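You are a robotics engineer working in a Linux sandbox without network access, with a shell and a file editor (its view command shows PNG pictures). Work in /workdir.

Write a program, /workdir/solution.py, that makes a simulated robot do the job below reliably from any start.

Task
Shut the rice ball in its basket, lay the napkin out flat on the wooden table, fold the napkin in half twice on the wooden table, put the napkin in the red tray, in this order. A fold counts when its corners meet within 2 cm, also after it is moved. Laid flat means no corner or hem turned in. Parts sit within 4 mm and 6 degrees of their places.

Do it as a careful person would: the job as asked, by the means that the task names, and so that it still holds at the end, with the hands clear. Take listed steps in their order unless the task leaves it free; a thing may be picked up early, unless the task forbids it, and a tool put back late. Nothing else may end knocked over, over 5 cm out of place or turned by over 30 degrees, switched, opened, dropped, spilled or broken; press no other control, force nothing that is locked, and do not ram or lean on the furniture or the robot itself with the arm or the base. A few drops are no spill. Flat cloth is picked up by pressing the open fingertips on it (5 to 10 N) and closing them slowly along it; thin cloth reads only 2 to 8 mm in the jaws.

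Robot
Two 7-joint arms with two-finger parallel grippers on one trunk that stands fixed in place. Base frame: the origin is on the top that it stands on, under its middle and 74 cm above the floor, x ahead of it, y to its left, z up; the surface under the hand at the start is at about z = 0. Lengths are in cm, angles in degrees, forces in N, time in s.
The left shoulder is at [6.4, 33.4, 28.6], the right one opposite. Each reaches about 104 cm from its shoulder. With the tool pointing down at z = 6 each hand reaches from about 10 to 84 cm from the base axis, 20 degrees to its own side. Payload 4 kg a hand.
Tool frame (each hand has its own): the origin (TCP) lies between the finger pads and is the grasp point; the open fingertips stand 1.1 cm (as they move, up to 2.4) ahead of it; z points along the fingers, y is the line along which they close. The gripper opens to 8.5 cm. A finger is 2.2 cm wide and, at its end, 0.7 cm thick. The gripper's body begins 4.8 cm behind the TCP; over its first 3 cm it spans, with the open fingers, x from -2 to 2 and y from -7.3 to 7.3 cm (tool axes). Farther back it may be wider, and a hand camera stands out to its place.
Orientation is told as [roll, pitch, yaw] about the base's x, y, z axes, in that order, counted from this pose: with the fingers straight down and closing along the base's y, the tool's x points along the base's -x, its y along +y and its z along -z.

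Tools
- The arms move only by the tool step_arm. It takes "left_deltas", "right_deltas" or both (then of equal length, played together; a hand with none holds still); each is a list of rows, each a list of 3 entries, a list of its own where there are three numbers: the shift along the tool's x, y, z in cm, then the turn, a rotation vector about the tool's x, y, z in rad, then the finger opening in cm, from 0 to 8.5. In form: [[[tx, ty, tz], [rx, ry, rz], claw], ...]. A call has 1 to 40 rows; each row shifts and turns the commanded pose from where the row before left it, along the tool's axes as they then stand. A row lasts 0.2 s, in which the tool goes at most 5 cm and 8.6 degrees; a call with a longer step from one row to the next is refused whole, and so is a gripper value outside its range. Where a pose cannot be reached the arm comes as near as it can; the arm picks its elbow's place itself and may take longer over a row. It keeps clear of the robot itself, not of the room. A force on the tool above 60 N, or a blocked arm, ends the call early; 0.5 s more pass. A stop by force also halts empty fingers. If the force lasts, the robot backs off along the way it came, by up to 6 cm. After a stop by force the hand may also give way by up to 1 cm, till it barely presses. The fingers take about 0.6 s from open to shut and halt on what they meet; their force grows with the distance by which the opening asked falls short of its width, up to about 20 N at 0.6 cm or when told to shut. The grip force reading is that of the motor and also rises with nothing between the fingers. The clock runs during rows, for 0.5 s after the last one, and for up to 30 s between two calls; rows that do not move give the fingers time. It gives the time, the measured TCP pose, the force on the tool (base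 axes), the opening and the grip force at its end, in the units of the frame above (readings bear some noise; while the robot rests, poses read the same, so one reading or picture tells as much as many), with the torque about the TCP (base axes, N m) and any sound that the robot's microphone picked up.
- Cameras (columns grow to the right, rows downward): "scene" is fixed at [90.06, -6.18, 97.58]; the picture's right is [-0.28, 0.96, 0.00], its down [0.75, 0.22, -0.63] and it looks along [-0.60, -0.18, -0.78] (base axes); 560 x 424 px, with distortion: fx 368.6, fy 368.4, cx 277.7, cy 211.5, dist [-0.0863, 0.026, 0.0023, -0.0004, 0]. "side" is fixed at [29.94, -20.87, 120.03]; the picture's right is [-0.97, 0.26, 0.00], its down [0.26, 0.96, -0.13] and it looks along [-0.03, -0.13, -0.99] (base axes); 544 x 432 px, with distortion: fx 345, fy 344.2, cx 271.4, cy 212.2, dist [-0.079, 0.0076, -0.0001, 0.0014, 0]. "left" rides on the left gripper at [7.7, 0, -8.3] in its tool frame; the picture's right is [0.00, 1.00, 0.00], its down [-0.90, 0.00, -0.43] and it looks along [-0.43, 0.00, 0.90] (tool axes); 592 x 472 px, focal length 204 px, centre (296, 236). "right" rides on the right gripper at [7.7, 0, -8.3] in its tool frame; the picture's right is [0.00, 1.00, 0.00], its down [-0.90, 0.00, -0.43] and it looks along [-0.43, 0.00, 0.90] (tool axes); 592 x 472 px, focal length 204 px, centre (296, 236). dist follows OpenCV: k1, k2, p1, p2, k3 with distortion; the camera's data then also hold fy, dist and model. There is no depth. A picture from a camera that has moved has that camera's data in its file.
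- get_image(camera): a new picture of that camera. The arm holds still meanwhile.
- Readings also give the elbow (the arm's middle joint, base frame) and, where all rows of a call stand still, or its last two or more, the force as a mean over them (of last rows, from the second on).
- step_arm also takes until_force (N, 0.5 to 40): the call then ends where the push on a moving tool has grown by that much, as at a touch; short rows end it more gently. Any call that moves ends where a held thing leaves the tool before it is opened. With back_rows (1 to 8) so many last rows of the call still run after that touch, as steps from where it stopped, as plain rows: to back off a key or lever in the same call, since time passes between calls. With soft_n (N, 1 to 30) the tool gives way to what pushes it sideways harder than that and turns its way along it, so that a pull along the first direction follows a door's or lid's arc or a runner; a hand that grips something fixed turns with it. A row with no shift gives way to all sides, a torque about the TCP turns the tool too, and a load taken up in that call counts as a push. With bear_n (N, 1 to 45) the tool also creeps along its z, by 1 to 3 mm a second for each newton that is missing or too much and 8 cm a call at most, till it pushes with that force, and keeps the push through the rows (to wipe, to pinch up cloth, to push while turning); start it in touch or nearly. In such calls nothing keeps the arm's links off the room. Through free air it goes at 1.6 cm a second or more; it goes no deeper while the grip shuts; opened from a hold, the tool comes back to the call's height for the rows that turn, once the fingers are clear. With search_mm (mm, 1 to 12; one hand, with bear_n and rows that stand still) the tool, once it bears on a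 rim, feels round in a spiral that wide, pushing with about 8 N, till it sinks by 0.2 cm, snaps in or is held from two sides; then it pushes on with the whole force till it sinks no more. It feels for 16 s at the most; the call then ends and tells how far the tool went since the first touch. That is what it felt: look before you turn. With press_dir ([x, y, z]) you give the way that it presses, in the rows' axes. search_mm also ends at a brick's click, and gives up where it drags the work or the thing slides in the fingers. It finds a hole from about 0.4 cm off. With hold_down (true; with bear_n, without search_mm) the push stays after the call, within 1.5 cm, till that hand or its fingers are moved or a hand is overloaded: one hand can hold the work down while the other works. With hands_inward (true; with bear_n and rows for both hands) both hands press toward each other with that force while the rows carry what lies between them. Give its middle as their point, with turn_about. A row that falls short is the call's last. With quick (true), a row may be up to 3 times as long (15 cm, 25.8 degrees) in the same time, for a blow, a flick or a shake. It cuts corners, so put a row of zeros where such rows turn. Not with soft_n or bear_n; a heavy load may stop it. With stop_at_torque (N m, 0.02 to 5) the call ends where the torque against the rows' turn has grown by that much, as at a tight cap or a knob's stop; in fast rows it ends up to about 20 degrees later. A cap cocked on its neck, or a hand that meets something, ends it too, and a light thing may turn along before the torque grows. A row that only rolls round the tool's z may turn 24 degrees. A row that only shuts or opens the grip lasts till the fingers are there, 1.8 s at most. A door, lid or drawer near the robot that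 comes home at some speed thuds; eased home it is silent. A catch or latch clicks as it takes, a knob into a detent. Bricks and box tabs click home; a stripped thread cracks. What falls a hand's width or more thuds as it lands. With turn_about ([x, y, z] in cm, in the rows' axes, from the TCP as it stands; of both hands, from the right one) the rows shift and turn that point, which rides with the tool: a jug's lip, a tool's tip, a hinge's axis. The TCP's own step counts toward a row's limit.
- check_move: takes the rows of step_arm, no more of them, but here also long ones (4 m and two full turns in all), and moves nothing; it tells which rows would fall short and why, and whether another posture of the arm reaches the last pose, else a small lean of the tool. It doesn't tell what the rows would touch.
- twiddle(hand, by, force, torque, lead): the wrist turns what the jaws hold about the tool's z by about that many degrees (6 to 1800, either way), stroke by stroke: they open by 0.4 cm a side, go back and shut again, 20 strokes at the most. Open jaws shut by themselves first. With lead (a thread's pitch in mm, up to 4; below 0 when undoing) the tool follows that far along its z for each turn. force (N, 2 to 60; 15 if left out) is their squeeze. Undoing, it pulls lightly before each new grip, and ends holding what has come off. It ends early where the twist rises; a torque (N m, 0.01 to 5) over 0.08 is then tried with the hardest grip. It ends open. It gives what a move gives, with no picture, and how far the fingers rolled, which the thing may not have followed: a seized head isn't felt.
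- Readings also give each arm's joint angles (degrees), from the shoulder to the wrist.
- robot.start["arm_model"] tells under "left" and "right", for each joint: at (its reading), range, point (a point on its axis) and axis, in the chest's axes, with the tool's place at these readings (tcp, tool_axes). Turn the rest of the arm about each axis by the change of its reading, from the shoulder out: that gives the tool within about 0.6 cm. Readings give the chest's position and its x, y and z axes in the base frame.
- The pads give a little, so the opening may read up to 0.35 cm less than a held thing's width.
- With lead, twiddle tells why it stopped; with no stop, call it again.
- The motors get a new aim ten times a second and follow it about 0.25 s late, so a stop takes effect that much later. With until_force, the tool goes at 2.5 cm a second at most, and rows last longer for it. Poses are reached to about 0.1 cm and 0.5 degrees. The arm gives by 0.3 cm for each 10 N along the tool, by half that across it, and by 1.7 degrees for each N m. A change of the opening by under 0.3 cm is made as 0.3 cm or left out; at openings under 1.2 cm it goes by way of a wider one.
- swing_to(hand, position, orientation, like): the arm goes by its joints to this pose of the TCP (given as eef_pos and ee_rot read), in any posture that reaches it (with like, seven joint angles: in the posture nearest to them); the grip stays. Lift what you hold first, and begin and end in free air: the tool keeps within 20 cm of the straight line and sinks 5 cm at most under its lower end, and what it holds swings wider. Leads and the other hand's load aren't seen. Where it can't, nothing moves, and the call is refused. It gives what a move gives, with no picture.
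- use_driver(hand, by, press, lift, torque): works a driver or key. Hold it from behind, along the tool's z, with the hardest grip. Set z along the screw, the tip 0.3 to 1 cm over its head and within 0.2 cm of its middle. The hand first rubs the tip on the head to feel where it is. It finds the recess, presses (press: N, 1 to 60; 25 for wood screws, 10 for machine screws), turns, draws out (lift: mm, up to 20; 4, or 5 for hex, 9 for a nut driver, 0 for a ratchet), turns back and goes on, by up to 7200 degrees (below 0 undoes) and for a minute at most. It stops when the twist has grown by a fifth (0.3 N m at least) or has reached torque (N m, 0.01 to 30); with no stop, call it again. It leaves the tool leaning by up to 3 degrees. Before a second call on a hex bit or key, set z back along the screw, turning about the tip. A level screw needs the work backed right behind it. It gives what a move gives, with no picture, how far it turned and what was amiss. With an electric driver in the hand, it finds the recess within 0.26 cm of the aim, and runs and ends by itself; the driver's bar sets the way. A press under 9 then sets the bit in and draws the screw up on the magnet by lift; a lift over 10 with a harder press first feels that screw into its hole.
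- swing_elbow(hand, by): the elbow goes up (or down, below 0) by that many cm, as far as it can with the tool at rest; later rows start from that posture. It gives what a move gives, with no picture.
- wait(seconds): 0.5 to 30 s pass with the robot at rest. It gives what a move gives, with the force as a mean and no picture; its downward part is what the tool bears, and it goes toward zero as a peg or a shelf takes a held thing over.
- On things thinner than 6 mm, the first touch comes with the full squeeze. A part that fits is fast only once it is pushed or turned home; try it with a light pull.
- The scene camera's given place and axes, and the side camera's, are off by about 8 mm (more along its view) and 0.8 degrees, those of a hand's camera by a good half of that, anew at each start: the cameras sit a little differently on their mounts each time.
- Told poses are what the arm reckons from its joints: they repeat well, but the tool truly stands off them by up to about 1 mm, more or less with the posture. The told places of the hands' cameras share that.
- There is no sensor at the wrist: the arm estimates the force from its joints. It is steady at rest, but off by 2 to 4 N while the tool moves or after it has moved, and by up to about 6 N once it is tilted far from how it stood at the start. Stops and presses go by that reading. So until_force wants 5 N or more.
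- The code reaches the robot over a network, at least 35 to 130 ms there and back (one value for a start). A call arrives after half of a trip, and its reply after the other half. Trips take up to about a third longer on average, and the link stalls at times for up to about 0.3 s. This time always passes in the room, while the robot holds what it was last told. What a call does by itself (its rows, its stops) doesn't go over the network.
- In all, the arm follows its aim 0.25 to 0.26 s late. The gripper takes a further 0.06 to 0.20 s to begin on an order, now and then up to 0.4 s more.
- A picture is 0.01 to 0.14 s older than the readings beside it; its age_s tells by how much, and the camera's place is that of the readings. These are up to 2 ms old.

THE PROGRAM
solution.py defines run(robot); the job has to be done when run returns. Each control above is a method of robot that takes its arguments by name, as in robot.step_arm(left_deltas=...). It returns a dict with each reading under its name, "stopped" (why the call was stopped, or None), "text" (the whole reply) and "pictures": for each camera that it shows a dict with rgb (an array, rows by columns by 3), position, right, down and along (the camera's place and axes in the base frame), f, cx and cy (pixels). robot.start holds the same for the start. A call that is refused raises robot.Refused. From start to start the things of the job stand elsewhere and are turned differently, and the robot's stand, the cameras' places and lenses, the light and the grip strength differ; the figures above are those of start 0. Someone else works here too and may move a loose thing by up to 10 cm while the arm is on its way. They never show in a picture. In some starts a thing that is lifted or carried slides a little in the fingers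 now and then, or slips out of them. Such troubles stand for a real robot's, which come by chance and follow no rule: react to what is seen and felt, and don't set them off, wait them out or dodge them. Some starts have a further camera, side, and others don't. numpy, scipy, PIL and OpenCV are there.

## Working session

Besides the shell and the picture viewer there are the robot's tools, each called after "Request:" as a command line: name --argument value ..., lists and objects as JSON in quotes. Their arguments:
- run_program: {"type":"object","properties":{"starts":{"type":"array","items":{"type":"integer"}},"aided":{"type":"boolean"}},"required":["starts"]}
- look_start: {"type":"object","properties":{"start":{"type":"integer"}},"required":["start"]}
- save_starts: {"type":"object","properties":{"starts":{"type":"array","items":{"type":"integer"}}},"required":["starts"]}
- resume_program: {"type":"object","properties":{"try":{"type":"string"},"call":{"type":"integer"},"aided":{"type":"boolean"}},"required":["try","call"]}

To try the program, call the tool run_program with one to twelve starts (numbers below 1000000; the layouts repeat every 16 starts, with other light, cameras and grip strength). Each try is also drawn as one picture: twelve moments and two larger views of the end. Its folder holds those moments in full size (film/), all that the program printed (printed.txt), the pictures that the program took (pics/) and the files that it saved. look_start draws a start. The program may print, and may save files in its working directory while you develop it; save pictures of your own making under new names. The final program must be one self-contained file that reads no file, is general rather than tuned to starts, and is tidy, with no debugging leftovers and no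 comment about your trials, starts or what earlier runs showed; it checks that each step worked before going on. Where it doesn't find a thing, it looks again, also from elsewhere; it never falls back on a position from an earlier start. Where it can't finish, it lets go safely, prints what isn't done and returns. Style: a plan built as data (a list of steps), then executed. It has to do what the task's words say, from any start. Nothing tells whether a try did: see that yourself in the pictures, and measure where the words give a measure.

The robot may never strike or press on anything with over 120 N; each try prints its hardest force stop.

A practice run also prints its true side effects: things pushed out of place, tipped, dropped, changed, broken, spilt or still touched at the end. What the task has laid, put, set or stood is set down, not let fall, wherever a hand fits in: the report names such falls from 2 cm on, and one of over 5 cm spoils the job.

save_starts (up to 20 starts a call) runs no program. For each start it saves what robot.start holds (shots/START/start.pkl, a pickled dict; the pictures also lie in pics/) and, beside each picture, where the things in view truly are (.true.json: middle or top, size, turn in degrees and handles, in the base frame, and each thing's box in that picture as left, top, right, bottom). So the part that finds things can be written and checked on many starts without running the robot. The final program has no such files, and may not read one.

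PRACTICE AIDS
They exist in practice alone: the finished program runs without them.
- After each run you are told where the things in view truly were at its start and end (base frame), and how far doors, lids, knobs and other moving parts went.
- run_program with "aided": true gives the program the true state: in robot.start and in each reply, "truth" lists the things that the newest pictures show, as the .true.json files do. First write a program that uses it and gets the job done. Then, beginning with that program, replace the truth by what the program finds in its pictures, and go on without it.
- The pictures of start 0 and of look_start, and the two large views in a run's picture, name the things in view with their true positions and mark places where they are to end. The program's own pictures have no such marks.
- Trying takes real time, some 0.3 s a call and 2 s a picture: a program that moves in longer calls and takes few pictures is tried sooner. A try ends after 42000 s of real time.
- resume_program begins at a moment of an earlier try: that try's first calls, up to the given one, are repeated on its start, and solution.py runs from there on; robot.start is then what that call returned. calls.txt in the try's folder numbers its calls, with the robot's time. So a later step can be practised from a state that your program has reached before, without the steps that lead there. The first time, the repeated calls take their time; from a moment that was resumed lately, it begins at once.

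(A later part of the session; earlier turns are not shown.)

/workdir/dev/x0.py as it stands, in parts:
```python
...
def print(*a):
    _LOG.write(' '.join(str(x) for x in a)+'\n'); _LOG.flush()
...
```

```bash
cd /workdir && cat dev/k0.py dev/e6.py dev/pm.py
```

```text
def save(name,im): cv2.imwrite(name+'.png',im)
def reach_lean(rig,h,xy,yaw):
    """least lean about the closing line that lets the hand get down at xy"""
    for t in (0,4,-4,8,-8,12,-12,16,-16,20,-20,25,-25,30,-30):
        if rig.arms[h].stretch(tip_pose(xy,0,yaw,toward(yaw)*t))>25.5: break
    return toward(yaw)*t
def branch(rig,h,xy,yaw,turn=0,end=None,prefer=None):
    """the heading yaw or yaw+180 that leaves the wrist room for the turn to come"""
    arm=rig.arms[h]; best=None
    for y in (yaw,yaw+180):
        a=arm.unwind(pose(xy,5,y)); b=pose(xy if end is None else end,5,a.yaw+turn)
        room=min(arm.wrist_room(a),arm.wrist_room(b))
        sc=min(room,30)+0.02*room+(10*float(-toward(b.yaw)@prefer) if prefer is not None else 0)
        if best is None or sc>best[0]: best=(sc,a.yaw)
    return best[1]
def look(rig,h,xy,height,yaw):
    at=pose(xy,height,yaw,-8*toward(yaw)); at=at._replace(p=at.p-at.axes@CAMERA_ON_TOOL)
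    rig.travel(h,at); return rig.picture(h)
def survey(pic,centre,half,name):
    t=Top(pic,centre,half); m=cloth_mask(t); cs=corners(t,m); oc=own()
    save(name,draw(t,m,cs,oc)); nap(name)
    return t,m,cs,oc
def nearest(cs,p): return min(cs,key=lambda c:np.linalg.norm(c['tip']-p[:2]))
def pinch(rig,T,g0=5,F=7,step=0.5,drift=None):
    """T: {hand:(xy,yaw)}; drift: {hand: level shift of the hand per cm of closing}"""
    P={h:tip_pose(xy,0.5,yaw,reach_lean(rig,h,xy,yaw)) for h,(xy,yaw) in T.items()}
    for h,p in P.items(): rig.travel(h,p.shifted(z=5),gap=g0,over=10)
    rig.sweep({h:[p] for h,p in P.items()},3)
    rig.fingers(T,[g0]*4,bear_n=F)
    gaps=list(np.arange(g0-step,1.2,-step))+[0,0]
    if drift:
        rows={h:[] for h in T}; g=g0
        for gn in gaps:
            for h in T:
                d=(P[h].axes.T@np.r_[drift[h]*(g-gn),0]).tolist()
                rows[h]+= [[d,[0,0,0],float(gn)],[[0,0,0],[0,0,0],float(gn)]]
            g=gn
        ok=rig.play(rows,bear_n=F); rig.asked.update({h:0. for h in T})
    else: ok=rig.fingers(T,gaps,bear_n=F)
    if not ok: rig.fingers(T,[0,0],bear_n=F)
    log('   PINCH',[rig.gap(h) for h in T]); nap('pinched')
    return all(rig.gap(h)>0.08 for h in T)
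def shift_tray(rig):
    tr=TRUTH['red tray']; c=np.array(tr['centre'][:2]); a=wrap(tr['yaw'],90)
    p=c-toward(a+90)*12.3; edge=TRUTH['wooden table']['top'][1]+69.5
    rig.travel('left',pose(p,8,a+180),gap=4); rig.go('left',pose(p,3.4,a+180),speed=2)
    rig.fingers(['left'],[0,0])
    rig.go('left',pose([min(c[0],36),edge-28],3.4,180),speed=3)
    rig.fingers(['left'],[4]); rig.go('left',rig.pose('left').shifted(z=10)); log('   TRAY',TRUTH['red tray']['centre'],TRUTH['red tray']['yaw'])
PARK={'left':pose([36,24],24,135),'right':pose([36,-40],26,180)}
def lay(rig,xs,zs,yc,span,yaws,end_lean=None):
    ways={}
    for h,s in (('left',1),('right',-1)):
        y=yc+s*span/2; le=reach_lean(rig,h,[xs[-1],y],yaws[h])
        ways[h]=[tip_pose([x,y],z,yaws[h],le*(i/(len(xs)-1))**2) for i,(x,z) in enumerate(zip(xs,zs))]
    return ways
def carry(rig,span,x,yc,z):
    """lifts both hands and brings them side by side, turning the grips with the line between them"""
    L,R=rig.pose('left'),rig.pose('right'); a0=heading(R.tips-L.tips); turn=wrap(-90-a0); mid=(L.tips+R.tips)[:2]/2
    ways={'left':[],'right':[]}
    for fr,zz in ((0,0.3),(0.25,0.7),(0.6,1),(1,1)):
        mm=mid+(np.array([x,yc])-mid)*fr; d=toward(a0+turn*fr)*span/2
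        ways['left'].append(tip_pose(mm-d,z*zz,L.yaw+turn*fr,L.lean*(1-fr))); ways['right'].append(tip_pose(mm+d,z*zz,R.yaw+turn*fr,R.lean*(1-fr)))
    rig.sweep(ways,3.5); nap('hung')
    for h in HANDS: rig.raise_elbow(h)
    return {'left':L.yaw+turn,'right':R.yaw+turn}
def release(rig,hands,gaps=(2,4,5)):
    rig.fingers(hands,list(gaps)); rig.sweep({h:[rig.pose(h).shifted(z=10)] for h in hands},3)
def lay_out(rig,span,way,yc,front,inset=3.2):
    if way<0:
        yaws=carry(rig,span,front+6,yc,31); xe=front-4-31+inset
        rig.sweep(lay(rig,[front+6,front+4,front-3,xe+8,xe],[20,12,7,3,0.8],yc,span,yaws),3)
    else:
        yaws=carry(rig,span,16,yc,31); xe=front-3-inset
        rig.sweep(lay(rig,[19,28,xe-6,xe],[27,17,4,0.8],yc,span,yaws),3)
    nap('laid'); release(rig,HANDS)
def overview(rig,name,yc):
    rig.travel('left',PARK['left'])
    return survey(look(rig,'right',[35,yc],40,180),[35,yc],25,name)
def flatten(rig,L):
    T=TRUTH; front=T['wooden table']['top'][0]+39; yc=-7.
    t,m,cs,oc=survey(look(rig,'right',np.array(T['napkin']['centre'][:2])+[-2,3],34,90),T['napkin']['centre'],22,'s0')
    c=nearest(cs,oc[3]); e,f=(c['v'],c['u']) if abs(c['v'][0])>abs(c['u'][0]) else (c['u'],c['v'])
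    q=c['tip']+e*8+f*2.0; yaw=branch(rig,'right',q,heading(e))
    for k in range(2):
        if pinch(rig,{'right':(q,yaw)},step=0.5 if L%2 else 0.9): break
        rig.fingers(['right'],[5])
    rig.go('right',pose(q,20,yaw),pose(q+[5,5],50,yaw),pose([28,-50],52,(yaw+180)/2),pose([34,-25],50,180),pose([30,10],45,180),speed=4.5); nap('hang1')
    rig.raise_elbow('right')
    rig.go('right',pose([32,-12],28,180),pose([34,-28],14,180),pose([35,-36],8,180),speed=3); nap('drag1')
    t,m,cs,oc=survey(look(rig,'left',[33,0],30,135),[33,-8],20,'s1')
    R=rig.pose('right'); p=outline(t,m); d=unit(t.xy(np.argwhere(m).mean(0)[::-1])-R.p[:2])
    tip=p[np.argmax(np.linalg.norm(p-R.p[:2],axis=1))]; near=p[np.linalg.norm(p-tip,axis=1)<6]; d=unit(near.mean(0)-tip)
    a=tip+d*4.5; yl=branch(rig,'left',a,heading(d),-50,[20,9],np.array([0,1]))
    if not pinch(rig,{'left':(a,yl)},step=0.5 if L%2 else 0.9): return False
    span=dist(rig.pose('left').tips,R.tips); log('span',span)
    yaws=carry(rig,span,18,yc,30)
    rig.sweep(lay(rig,[21,30,44,50],[26,16,4,1.5],yc,span,yaws),3); nap('triangle')
    release(rig,['right'])
    t,m,cs,oc=survey(look(rig,'right',[33,-16],34,180),[35,yc],25,'s2')
    Lp=rig.pose('left').tips[:2]
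    cs=[c for c in cs if 18<dist(c['tip'],Lp)<36 and c['tip'][0]<40]
    c=max(cs,key=lambda c:c['score']); log('D',c['score'],c['tip'])
    d=unit(c['u']+c['v']); p=c['tip']+d*4.5; turn=wrap(-90-heading(p-Lp))
    yr=branch(rig,'right',p,heading(d),turn,[23,-20],np.array([0,-1]))
    if not pinch(rig,{'right':(p,yr)},step=0.5 if L%2 else 0.9): return False
    lay_out(rig,min(dist(p,Lp)-1.0,24),-1,yc,front)
    for k in range(3):
        t,m,cs,oc=overview(rig,'s3_%d'%k,yc)
        sides=[dist(oc[i],oc[i-1]) for i in range(4)]; log('sides',np.array(sides),[(round(c['score'],2),c['kind']) for c in cs[:5]])
        if T['napkin']['lies_open']>0.93 and min(sides)>29.5: return True
        if k==2: return False
        good=[c for c in cs if c['score']>0.6]
        pairs=[(a,b) for a in good for b in good if a is not b and 26<dist(a['tip'],b['tip'])<34 and abs(wrap(heading(b['tip']-a['tip'])+90))<50]
        if not pairs: return False
        a,b=max(pairs,key=lambda ab:min(ab[0]['score'],ab[1]['score']))
        e=unit(b['tip']-a['tip']); n=left_of(e); way=-1 if n@(a['u']+a['v'])>0 else 1; n=n*-way
        pa=a['tip']+e*2+n*2.6; pb=b['tip']-e*2+n*2.6
        G={'left':(pa,branch(rig,'left',pa,heading(e),0,[45,5],np.array([0,1]))),'right':(pb,branch(rig,'right',pb,heading(e),0,[25,-20],np.array([0,-1])))}
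        if not pinch(rig,G): return False
        lay_out(rig,dist(pa,pb)-0.3,way,yc,front,2.6)
def fold(rig,grips,n,r,lean,zend,shift=None,gaps=(1.5,3,4)):
    """grips are held; carry them 2r along n over an arch"""
    ways={}
    for h in grips:
        P=rig.pose(h); s=P.tips[:2]; way=[]
        for fr,z in ((0.04,0.16),(0.25,0.58),(0.5,0.85),(0.75,0.6),(1,0)):
            way.append(tip_pose(s+n*2*r*fr+(shift[h]*min(1,fr*4) if shift else 0),max(z*r,zend if fr>0.5 else 0),P.yaw,P.lean*(1-fr)-n*lean*fr))
        ways[h]=way
    rig.sweep(ways,2.5); nap('placed'); rig.picture('scene')
    rig.fingers(grips,list(gaps)); nap('opened')
    rig.sweep({h:[rig.pose(h).shifted(n*3,2),rig.pose(h).shifted(n*4,12)._replace(lean=np.zeros(2))] for h in grips},3)
def run(robot):
    robot=Spy(robot); rig=Rig(robot); L=layout()
    shift_tray(rig); rig.travel('left',PARK['left'])
    ok=flatten(rig,L); log('FLAT',ok,robot.n)
    if ok:
        oc=own()[:,:2]; o=np.argsort(oc[:,0]); rear=sorted(o[:2],key=lambda i:-oc[i,1]); frt=sorted(o[2:],key=lambda i:-oc[i,1])
        e=unit(oc[rear[1]]-oc[rear[0]]); n=left_of(e); depth=np.mean([(oc[f]-oc[r])@n for f,r in zip(frt,rear)])
        kind=['P','H','Pd','D'][L%4]; lean=[35,0][(L//4)%2]; log('VARIANT',kind,lean)
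        a,b,cl={'P':(2,2.4,n),'Pd':(2,2.4,n),'H':(2.6,1.5,e),'D':(3.2,3.2,None)}[kind]
        G={}; drift={}
        for h,i,s in (('left',rear[0],1),('right',rear[1],-1)):
            p=oc[i]+e*s*a+n*b; c=cl if cl is not None else unit(e*s-n)
            G[h]=(p,branch(rig,h,p,heading(c)+90,0,p+n*28,np.array([0,s])))
            drift[h]={'P':n*0,'Pd':n*0.5,'H':e*s*0.5,'D':e*s*0.35}[kind]
        if pinch(rig,G,drift=None if kind=='P' else drift):
            for h in HANDS: rig.picture(h)
            s=np.mean([rig.pose(h).tips[:2] for h in HANDS],0); tgt=own()[frt,:2].mean(0)
            r=((tgt-s)@n-{'P':3.5,'Pd':3.5,'H':1.5,'D':3.2}[kind])/2
            fold(rig,HANDS,n,r,lean,1.2)
            t,m,cs,oc=overview(rig,'f1',-7)
            log('FOLD1',[np.r_[(oc[r_]-oc[f])[:2]@n,(oc[r_]-oc[f])[:2]@e].round(1).tolist() for r_,f in zip(rear,frt)])
    log('real',_time.time()-robot.t0)
#!/usr/bin/env python3
"""pm.py out cols width files..."""
import sys,cv2,numpy as np,os
out,cols,w=sys.argv[1],int(sys.argv[2]),int(sys.argv[3])
ims=[]
h=None
for f in sys.argv[4:]:
    im=cv2.imread(f)
    if h is None: h=int(im.shape[0]*w/im.shape[1])
    im=cv2.resize(im,(w,h),interpolation=cv2.INTER_AREA if im.shape[1]>w else cv2.INTER_CUBIC)
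    p=f.split('/'); lab=(p[1].split('_start')[-1]+' ' if p[0]=='runs' else '')+os.path.basename(f)[:-4]
    cv2.putText(im,lab,(3,14),0,0.5,(0,0,0),3); cv2.putText(im,lab,(3,14),0,0.5,(0,255,0),1)
    ims.append(im)
while len(ims)%cols: ims.append(np.zeros_like(ims[0]))
cv2.imwrite(out,np.vstack([np.hstack(ims[i:i+cols]) for i in range(0,len(ims),cols)]))
```

View /workdir/start0/pics/000_scene.png

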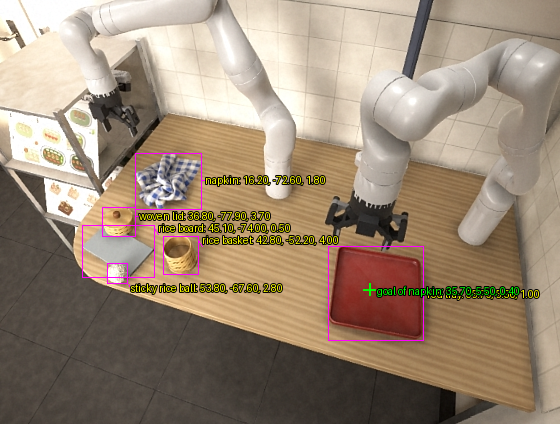

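View /workdir/v/a.png

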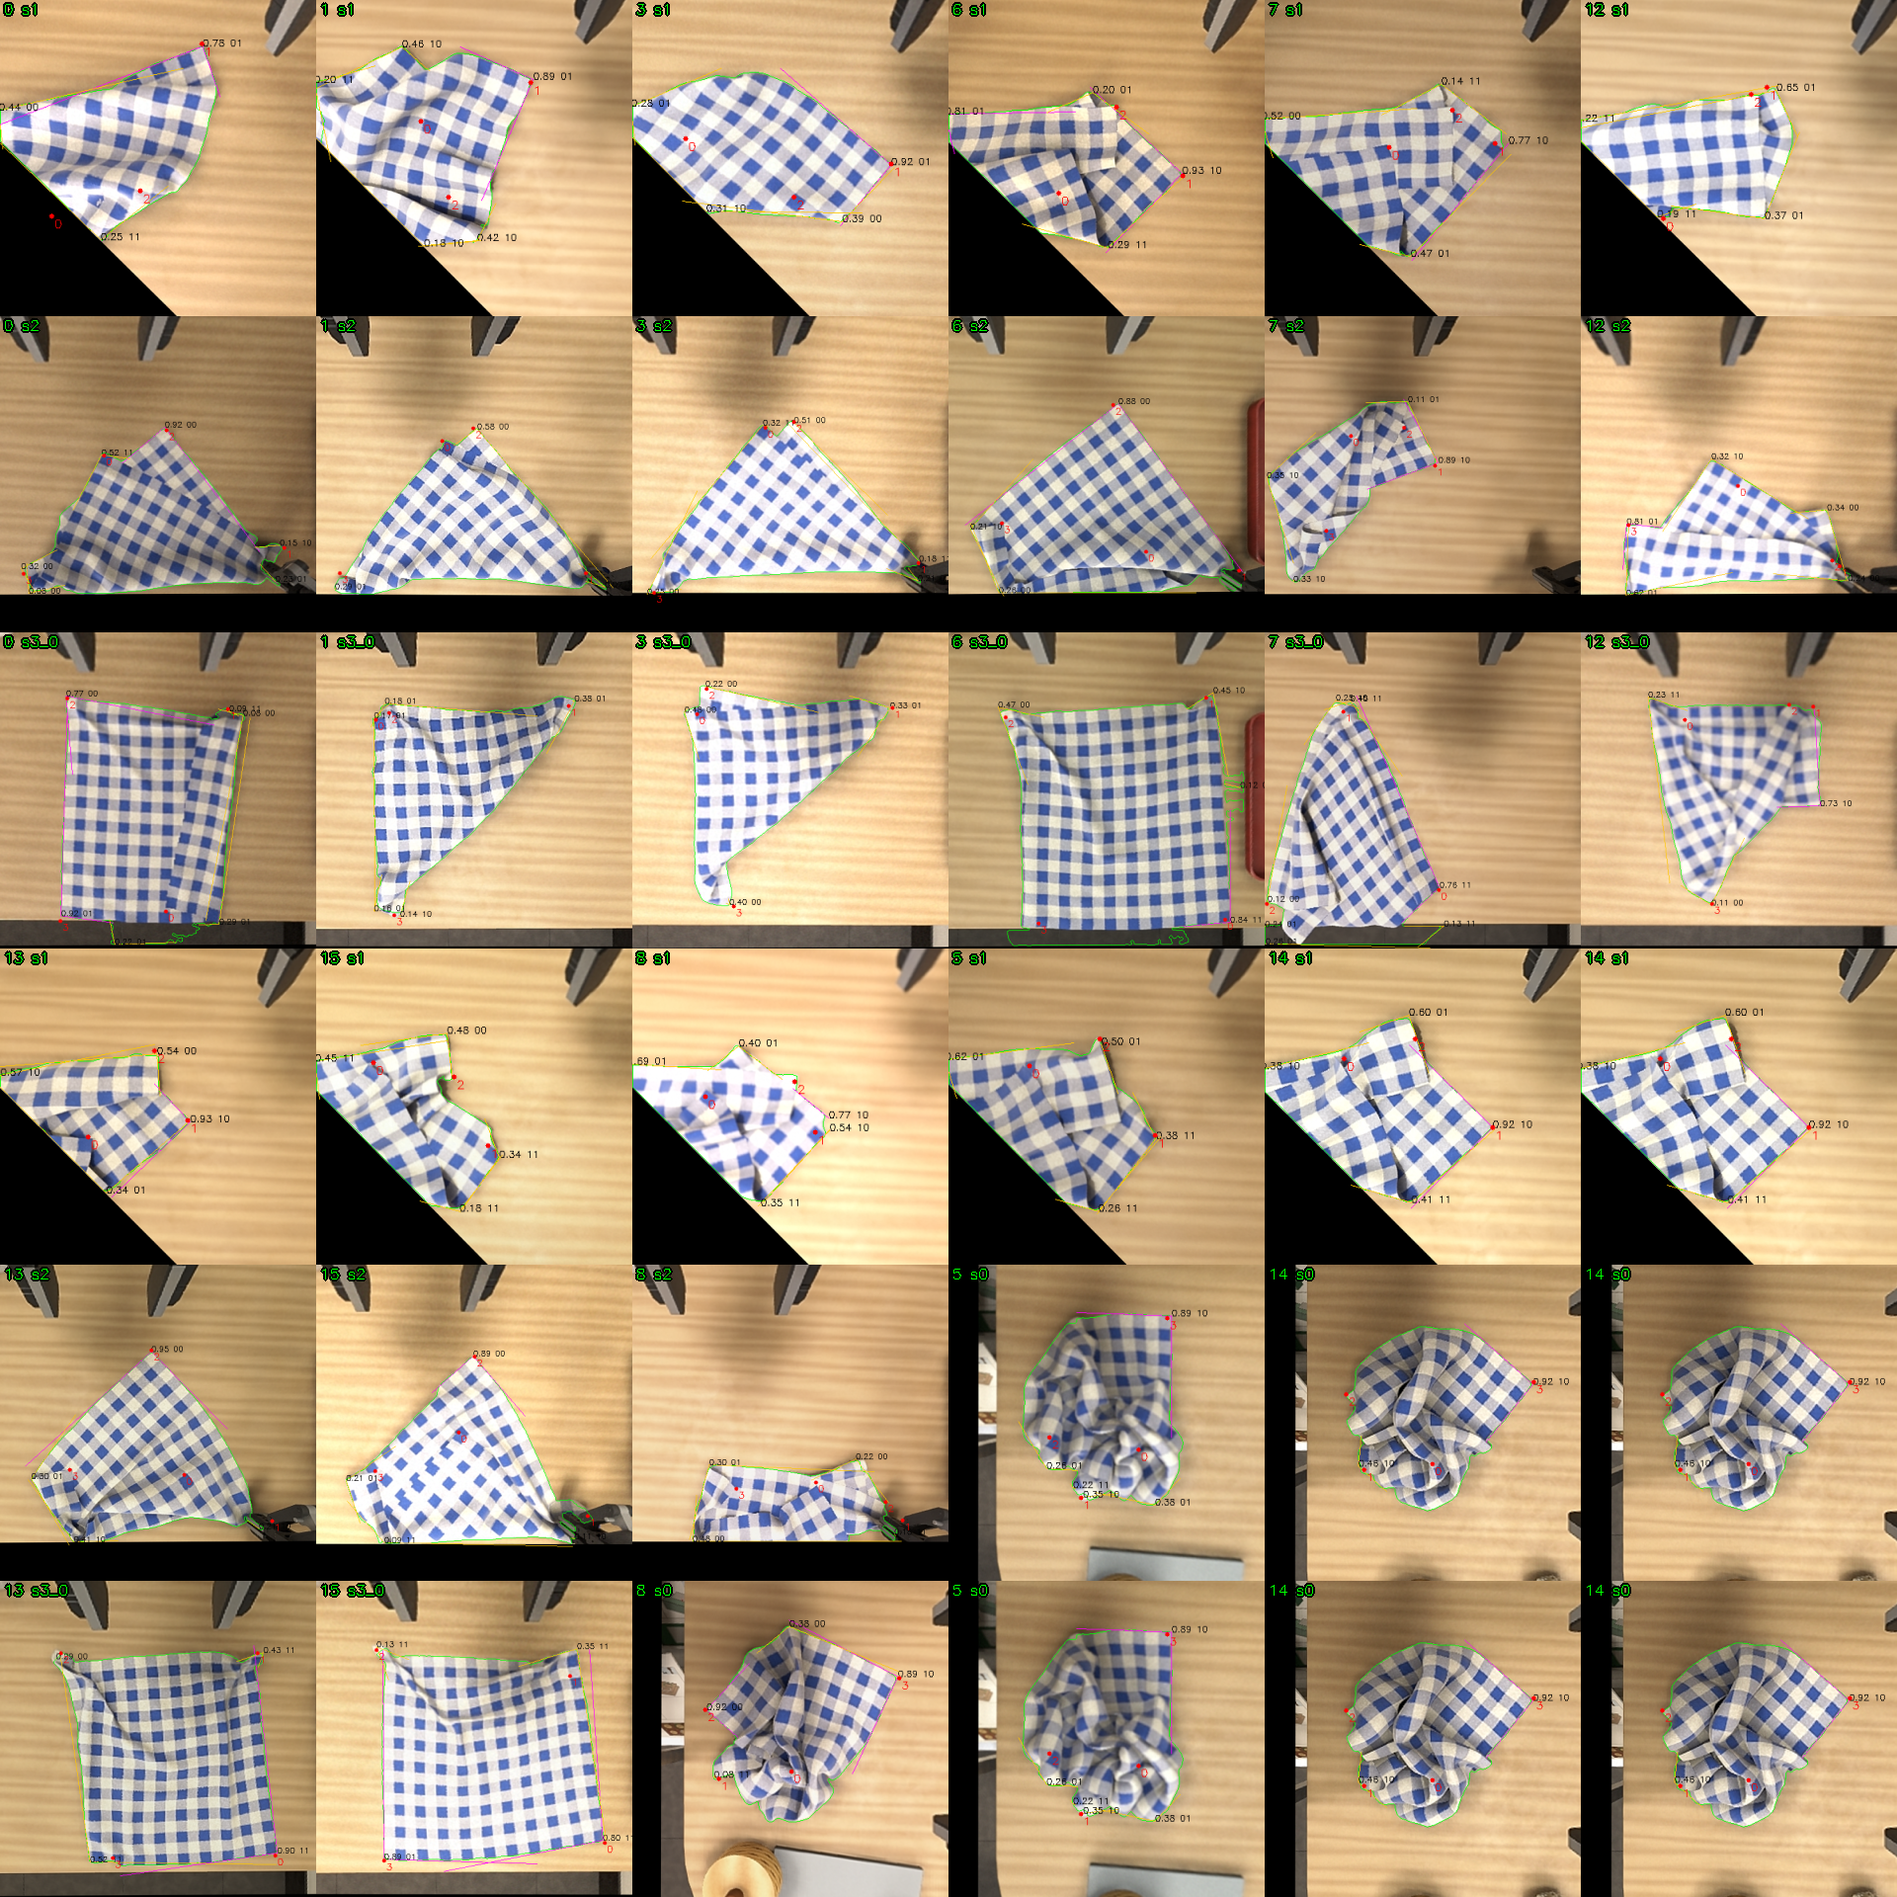

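```bash
cd /workdir && ls shots/0 shots/0/pics; cat shots/0/pics/000_scene.true.json | python3 -c "
import json,sys
for t in json.load(sys.stdin): print(t)
" | cut -c1-900; cat runs/007_start13/log.txt | cut -c1-220 | tail -60
```

```text
shots/0:
pics
start.pkl

shots/0/pics:
000_left.json
000_left.png
000_left.true.json
000_right.json
000_right.png
000_right.true.json
000_scene.json
000_scene.png
000_scene.true.json
000_side.json
000_side.png
000_side.true.json
time_s
things
#5 t=18.8 step_ L [35.6,19.0,3.4] [0,0,180] g0.39/40 F[-1,1,1] el[27,25,64] j7=-33 
#6 t=20.0 step_ L [35.6,19.0,3.5] [0,0,-180] g4.00/0 F[-1,0,1] el[27,25,64] j7=-33 
#7 t=21.6 step_ L [35.6,19.0,13.5] [0,0,-180] g4.00/0 F[0,0,1] el[18,29,69] j7=-29 
   TRAY [35.8,31.3,1.0] 90.00
#8 t=23.8 step_ L [36.0,24.0,24.0] [0,0,135] g4.00/0 F[0,0,0] el[10,33,70] j7=27 
#9 t=27.2 step_ R [15.0,-63.8,24.8] [0,8,90] g8.51/0 F[0,0,-1] el[6,-34,71] j7=-20 
#10 pic right
   NAP s0 [[20.6,-71.5,0.1],[27.1,-75.1,1.2],[15.2,-84.8,0.1],[4.3,-62.5,0.1]] 0.33 top 5.30
#11 t=30.4 step_ R [11.5,-67.4,7.8] [0,0,158] g4.99/0 F[0,0,1] el[9,-52,66] j7=63 
#12 t=31.8 step_ R [11.5,-67.4,3.0] [0,0,158] g5.04/0 F[0,-1,0] el[10,-56,63] j7=64 
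#13 t=33.2 step_ R [11.5,-67.4,2.2] [0,0,158] g5.04/1 F[-2,0,5] el[10,-57,63] j7=64 
#14 t=42.0 step_ R [11.6,-67.6,2.6] [0,0,159] g0.39/6 F[-2,0,7] el[10,-57,63] j7=64 
   PINCH [0.39]
   NAP pinched [[20.6,-71.5,0.1],[27.1,-75.1,1.2],[15.2,-84.8,0.1],[6.2,-61.6,0.1]] 0.32 top 5.40
#15 t=49.0 step_ R [30.3,9.8,45.2] [0,0,180] g0.21/43 F[-1,-1,0] el[24,-19,64] j7=-76 
   NAP hang1 [[31.1,10.4,23.2],[36.1,3.9,6.2],[26.1,9.3,12.1],[25.2,11.0,37.6]] 0.12 top 44.20
#16 t=54.0 step_ R [35.0,-36.0,7.9] [0,0,180] g0.21/43 F[-1,0,0] el[22,-45,66] j7=-32 
   NAP drag1 [[36.8,-16.9,0.5],[34.7,-4.3,0.1],[25.9,-8.5,0.1],[28.5,-33.9,1.6]] 0.36 top 6.90
#17 t=56.1 step_ L [28.3,4.6,20.6] [0,8,135] g4.00/0 F[-1,1,0] el[13,30,70] j7=-16 
#18 pic left
   NAP s1 [[36.8,-16.9,0.5],[34.7,-4.3,0.1],[25.9,-8.5,0.1],[28.5,-33.9,1.6]] 0.36 top 6.90
#19 t=63.4 swing L [34.7,-8.6,10.0] [0,0,-92] g4.00/0 F[0,1,0] el[21,11,61] j7=-141 
#20 t=64.4 step_ L [34.7,-8.7,8.0] [0,0,-93] g4.99/0 F[1,1,0] el[21,10,60] j7=-141 
#21 t=65.8 step_ L [34.7,-8.6,3.0] [0,0,-92] g4.99/0 F[-1,1,1] el[23,8,58] j7=-141 
#22 t=67.2 step_ L [34.7,-8.6,2.2] [0,0,-92] g4.99/1 F[-1,1,6] el[23,8,58] j7=-141 
#23 t=71.0 step_ L [34.8,-8.7,2.6] [0,0,-92] g0.16/43 F[-1,-1,8] el[23,8,58] j7=-141 
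   PINCH [0.16]
   NAP pinched [[37.8,-17.4,2.1],[36.3,-5.0,0.2],[27.2,-8.2,0.1],[28.6,-33.9,1.6]] 0.35 top 6.90
span 27.77
#24 t=74.7 step_ L [17.8,7.0,32.1] [0,0,-93] g0.16/43 F[0,1,0] el[6,35,71] j7=-153 R [18.0,-20.9,32.4] [0,0,180] g0.21/42 F[-1,-1,0] el[-13,-14,62] j7=12 
   NAP hung [[21.2,-3.1,21.0],[17.5,11.1,29.7],[13.0,-7.7,3.1],[12.7,-19.9,24.9]] 0.24 top 31.50
#25 t=77.6 swing R [18.0,-20.8,32.4] [0,0,180] g0.21/42 F[-1,0,-1] el[-8,-38,68] j7=-32 !! right hand out of reach,approached as far as the arm can: row 1
#26 t=81.6 step_ L [50.0,6.9,4.0] [0,0,-92] g0.16/42 F[0,0,0] el[31,16,58] j7=-112 R [50.1,-20.8,4.0] [0,0,179] g0.21/42 F[-2,0,-1] el[33,-29,60] j7=-23 
   NAP triangle [[43.2,-3.0,0.6],[50.5,11.0,1.6],[23.5,-8.1,0.1],[42.4,-20.8,0.1]] 0.50 top 3.90
#27 t=83.6 step_ R [50.1,-20.8,4.0] [0,0,179] g4.99/0 F[-2,1,-1] el[33,-29,60] j7=-23 
#28 t=85.4 step_ R [50.1,-20.8,14.1] [0,0,179] g4.99/0 F[-1,-1,-1] el[27,-30,65] j7=-21 
#29 t=87.6 step_ R [26.4,-16.0,24.6] [0,8,-180] g4.99/0 F[-1,0,0] el[2,-35,70] j7=-46 
#30 pic right
   NAP s2 [[43.2,-2.9,0.6],[50.5,11.0,1.6],[23.5,-8.1,0.1],[42.4,-21.0,0.1]] 0.51 top 3.90
D 0.95 [23.7,-8.1]
#31 t=89.6 step_ R [28.3,-8.1,8.0] [0,0,178] g4.99/0 F[-2,0,-1] el[22,-23,66] j7=-66 
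#32 t=91.0 step_ R [28.3,-8.2,2.9] [0,0,178] g4.99/0 F[-1,-2,1] el[25,-18,63] j7=-69 
#33 t=92.4 step_ R [28.3,-8.2,2.3] [0,0,178] g4.99/0 F[-2,-2,1] el[25,-18,63] j7=-69 
#34 t=96.6 step_ R [28.3,-8.2,2.5] [0,0,178] g0.16/42 F[-2,-2,8] el[25,-18,63] j7=-69 
   PINCH [0.16]
   NAP pinched [[43.2,-2.9,0.6],[50.3,11.0,1.6],[24.1,-7.4,2.0],[41.1,-20.5,0.1]] 0.45 top 4.00
#35 t=100.8 step_ L [61.5,4.9,33.4] [0,0,-37] g0.16/42 F[-1,1,0] el[34,17,56] j7=-165 R [61.5,-19.0,33.1] [0,0,-126] g0.16/42 F[0,-1,-1] el[33,-32,61] j7=31 
   NAP hung [[61.9,7.3,-0.2],[58.2,7.3,30.7],[58.7,-21.9,32.9],[59.3,-20.0,1.7]] 0.20 top 32.90
#36 t=105.8 step_ L [23.8,5.1,3.2] [0,0,-38] g0.16/43 F[0,0,0] el[11,9,63] j7=-156 R [23.9,-18.7,3.4] [0,-8,-127] g0.16/43 F[0,-1,0] el[25,-23,65] j7=-15 
   NAP laid [[53.3,11.5,0.1],[21.3,7.8,0.7],[21.7,-20.0,4.0],[53.8,-14.2,0.1]] 0.76 top 4.00
#37 t=107.7 step_ L [23.8,5.1,3.2] [0,0,-38] g5.08/0 F[0,0,0] el[11,9,63] j7=-156 R [23.9,-18.7,3.4] [0,-8,-127] g4.97/0 F[0,-1,0] el[25,-23,64] j7=-15 
#38 t=109.5 step_ L [23.8,5.0,13.2] [0,0,-38] g5.08/0 F[0,0,-1] el[2,14,66] j7=-162 R [23.9,-18.8,13.4] [0,-8,-127] g4.97/0 F[-1,1,0] el[16,-31,69] j7=-0 
#39 t=119.8 swing L [36.0,24.0,24.0] [0,0,135] g5.08/0 F[0,1,-1] el[10,32,71] j7=28 
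#40 t=120.7 step_ L [36.0,24.0,24.1] [0,0,135] g5.08/0 F[-1,0,-1] el[10,32,71] j7=29 
#41 t=123.1 step_ R [28.4,-7.0,30.7] [0,8,-180] g4.97/0 F[-2,-1,0] el[8,-33,71] j7=-59 
#42 pic right
   NAP s3_0 [[53.4,11.5,0.1],[21.4,8.7,0.8],[21.4,-22.4,3.3],[53.8,-14.2,0.1]] 0.79 top 3.30
sides [25.7,32.1,31.2,33.6] [(0.9,(1,1)),(0.52,(1,1)),(0.43,(1,1)),(0.29,(0,0))]
FLAT False 42
real 529.79
```

```bash
cd /workdir && python3 -c "
import json
d=json.load(open('shots/0/pics/000_scene.true.json'))
for t in d['things']: print({k:v for k,v in t.items() if k!='box'})
d=json.load(open('runs/007_start13/p042_right.json')); print(d['truth']['napkin'])
" | cut -c1-1200; grep -h -A0 "PINCH" runs/007*/log.txt | tr -d '\n' | sed 's/   PINCH//g'; echo; for s in 5 14; do grep -B4 -A3 PINCH runs/007_start$s/log.txt | cut -c1-200 | tail -9; done; grep -h sides runs/007*/log.txt | cut -c1-40; grep -h real runs/007*/log.txt | tr '\n' ' '
```

```text
{'name': 'rice basket', 'centre': [42.8, -52.2, 4.0], 'size': [9.0, 9.0, 8.0], 'yaw': 108.0, 'tilt': 0, 'foot_top_z': [0.0, 8.0]}
{'name': 'sticky rice ball', 'centre': [53.8, -67.6, 2.8], 'size': [5.4, 5.4, 4.4], 'yaw': 100.0, 'tilt': 18, 'foot_top_z': [-0.4, 6.0]}
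{'name': 'woven lid', 'centre': [36.8, -77.9, 3.7], 'size': [9.4, 9.4, 6.0], 'yaw': -43.0, 'tilt': 10, 'foot_top_z': [-0.3, 7.8]}
{'name': 'napkin', 'centre': [16.2, -72.6, 1.8], 'corners': [[25.5, -76.9, 1.8], [20.3, -62.1, 0.6], [0.8, -65.4, 0.2], [7.2, -82.6, 0.1]], 'top_z': 5.9, 'own_corners': [[19.8, -67.7, 0.1], [25.5, -76.9, 1.8], [16.2, -82.4, 0.1], [0.8, -65.4, 0.2]], 'lies_open': 0.35}
{'name': 'wooden table', 'top': [16.5, -22.5, 0.0], 'size': [139.0, 78.0], 'yaw': -90.0}
{'name': 'rice tray', 'top': [35.7, 5.5, 0.4], 'size': [24.2, 24.2], 'yaw': 95.0}
{'name': 'rice board', 'centre': [45.1, -74.0, 0.5], 'size': [21.0, 11.0, 1.0], 'yaw': 78.0, 'tilt': 0, 'foot_top_z': [0.0, 1.0]}
{'name': 'red tray', 'centre': [35.7, 5.5, 1.0], 'size': [25.0, 25.0, 2.0], 'yaw': 95.0, 'tilt': 0, 'foot_top_z': [0.0, 2.0]}
{'name': 'napkin', 'centre': [37.7, -6.2, 0.4], 'corners': [[54.5, -18.6, 0.1], [53.4, 11.5, 0.1], [21.4, 8.7, 0.8], [21.4, -22.4, 3.3]], 'top_z': 3.3, 'own_corners': [[53.4, 11.5, 0.1], [21.4, 8.7, 0.8], [21.4, -22.4, 3.3], [53.8, -14.2, 0.1]], 'lies_open': 0.79}
 [0.2]-- [0.2]-- [0.2]-- [0.2]-- [0.15]-- [0.2]-- [0.8]-- [0.27]-- [0.24]-- [0.24]-- [0.39]-- [0.16]-- [0.16]-- [0.2]-- [0.0]-- [0.2]-- [0.16]-- [0.2]-- [0.19]-- [0.16]-- [0.24]-- [0.19]-- [0.0]-- [0.63]-- [0.24]-- [0.24]-- [0.59]-- [0.74]-- [0.16]-- [0.21]-- [0.48]
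--
#20 t=58.8 step_ L [36.4,-6.3,7.9] [0,0,-94] g4.99/0 F[0,0,2] el[22,12,61] j7=-137 
#21 t=60.2 step_ L [36.4,-6.3,3.0] [0,0,-94] g4.99/0 F[0,-1,1] el[24,9,58] j7=-136 
#22 t=61.6 step_ L [36.4,-6.3,2.3] [0,0,-94] g4.99/0 F[0,0,2] el[24,9,58] j7=-136 
#23 t=66.0 step_ L [36.3,-6.4,2.6] [0,0,-94] g0.00/31 F[-1,0,8] el[24,9,58] j7=-136 
   PINCH [0.0]
   NAP pinched [[28.7,-17.0,0.5],[36.6,-0.5,0.1],[25.9,-6.7,0.5],[32.0,-31.9,4.9]] 0.42 top 7.90
FLAT False 23
real 250.85
--
#20 t=55.7 step_ L [35.5,-3.8,7.9] [0,0,-90] g5.00/0 F[1,-2,2] el[22,13,62] j7=-140 
#21 t=57.1 step_ L [35.6,-4.0,3.0] [0,0,-90] g5.00/0 F[2,0,5] el[24,11,59] j7=-140 
#22 t=58.5 step_ L [35.6,-4.0,2.8] [0,0,-90] g5.00/0 F[2,1,5] el[24,11,59] j7=-140 
#23 t=60.7 step_ L [35.6,-4.0,2.7] [0,0,-90] g0.00/16 F[2,0,5] el[24,11,59] j7=-140 
   PINCH [0.0]
   NAP pinched [[26.9,-18.0,1.9],[35.5,0.8,0.1],[24.4,-9.0,0.1],[30.5,-32.0,4.0]] 0.41 top 7.60
FLAT False 23
real 207.08
sides [16.8,33.5,25.5,35.2] [(0.92,(0,1)
sides [31.0,30.6,28.5,32.1] [(0.38,(0,1)
sides [29.4,20.4,3.9,33.8] [(0.73,(1,0))
sides [25.7,32.1,31.2,33.6] [(0.9,(1,1))
sides [35.0,27.0,30.9,33.4] [(0.89,(0,1)
sides [30.9,30.9,29.6,34.7] [(0.48,(0,0)
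sides [29.5,35.2,31.9,33.1] [(0.84,(1,1)
sides [25.5,32.0,32.7,14.5] [(0.76,(1,1)
real 500.88 real 514.17 real 598.62 real 529.79 real 207.08 real 503.49 real 505.55 real 250.85 real 534.00 real 472.18 
```

```bash
cd /workdir && python3 dev/pm.py v/b.png 2 700 runs/007_start15/s3_0.png runs/007_start0/s3_0.png; grep -h "NAP s3_0" runs/007_start{15,0,6}/log.txt
```

```text
   NAP s3_0 [[51.4,13.6,0.1],[25.0,8.1,0.1],[20.9,-22.5,2.0],[54.2,-21.3,0.1]] 0.85 top 2.70
   NAP s3_0 [[54.1,-5.8,0.4],[22.1,4.0,0.2],[20.4,-21.4,0.1],[55.6,-22.5,0.1]] 0.73 top 2.90
   NAP s3_0 [[55.4,11.7,0.1],[20.3,8.7,0.1],[23.4,-23.0,2.1],[56.0,-17.8,0.1]] 0.85 top 2.10
```

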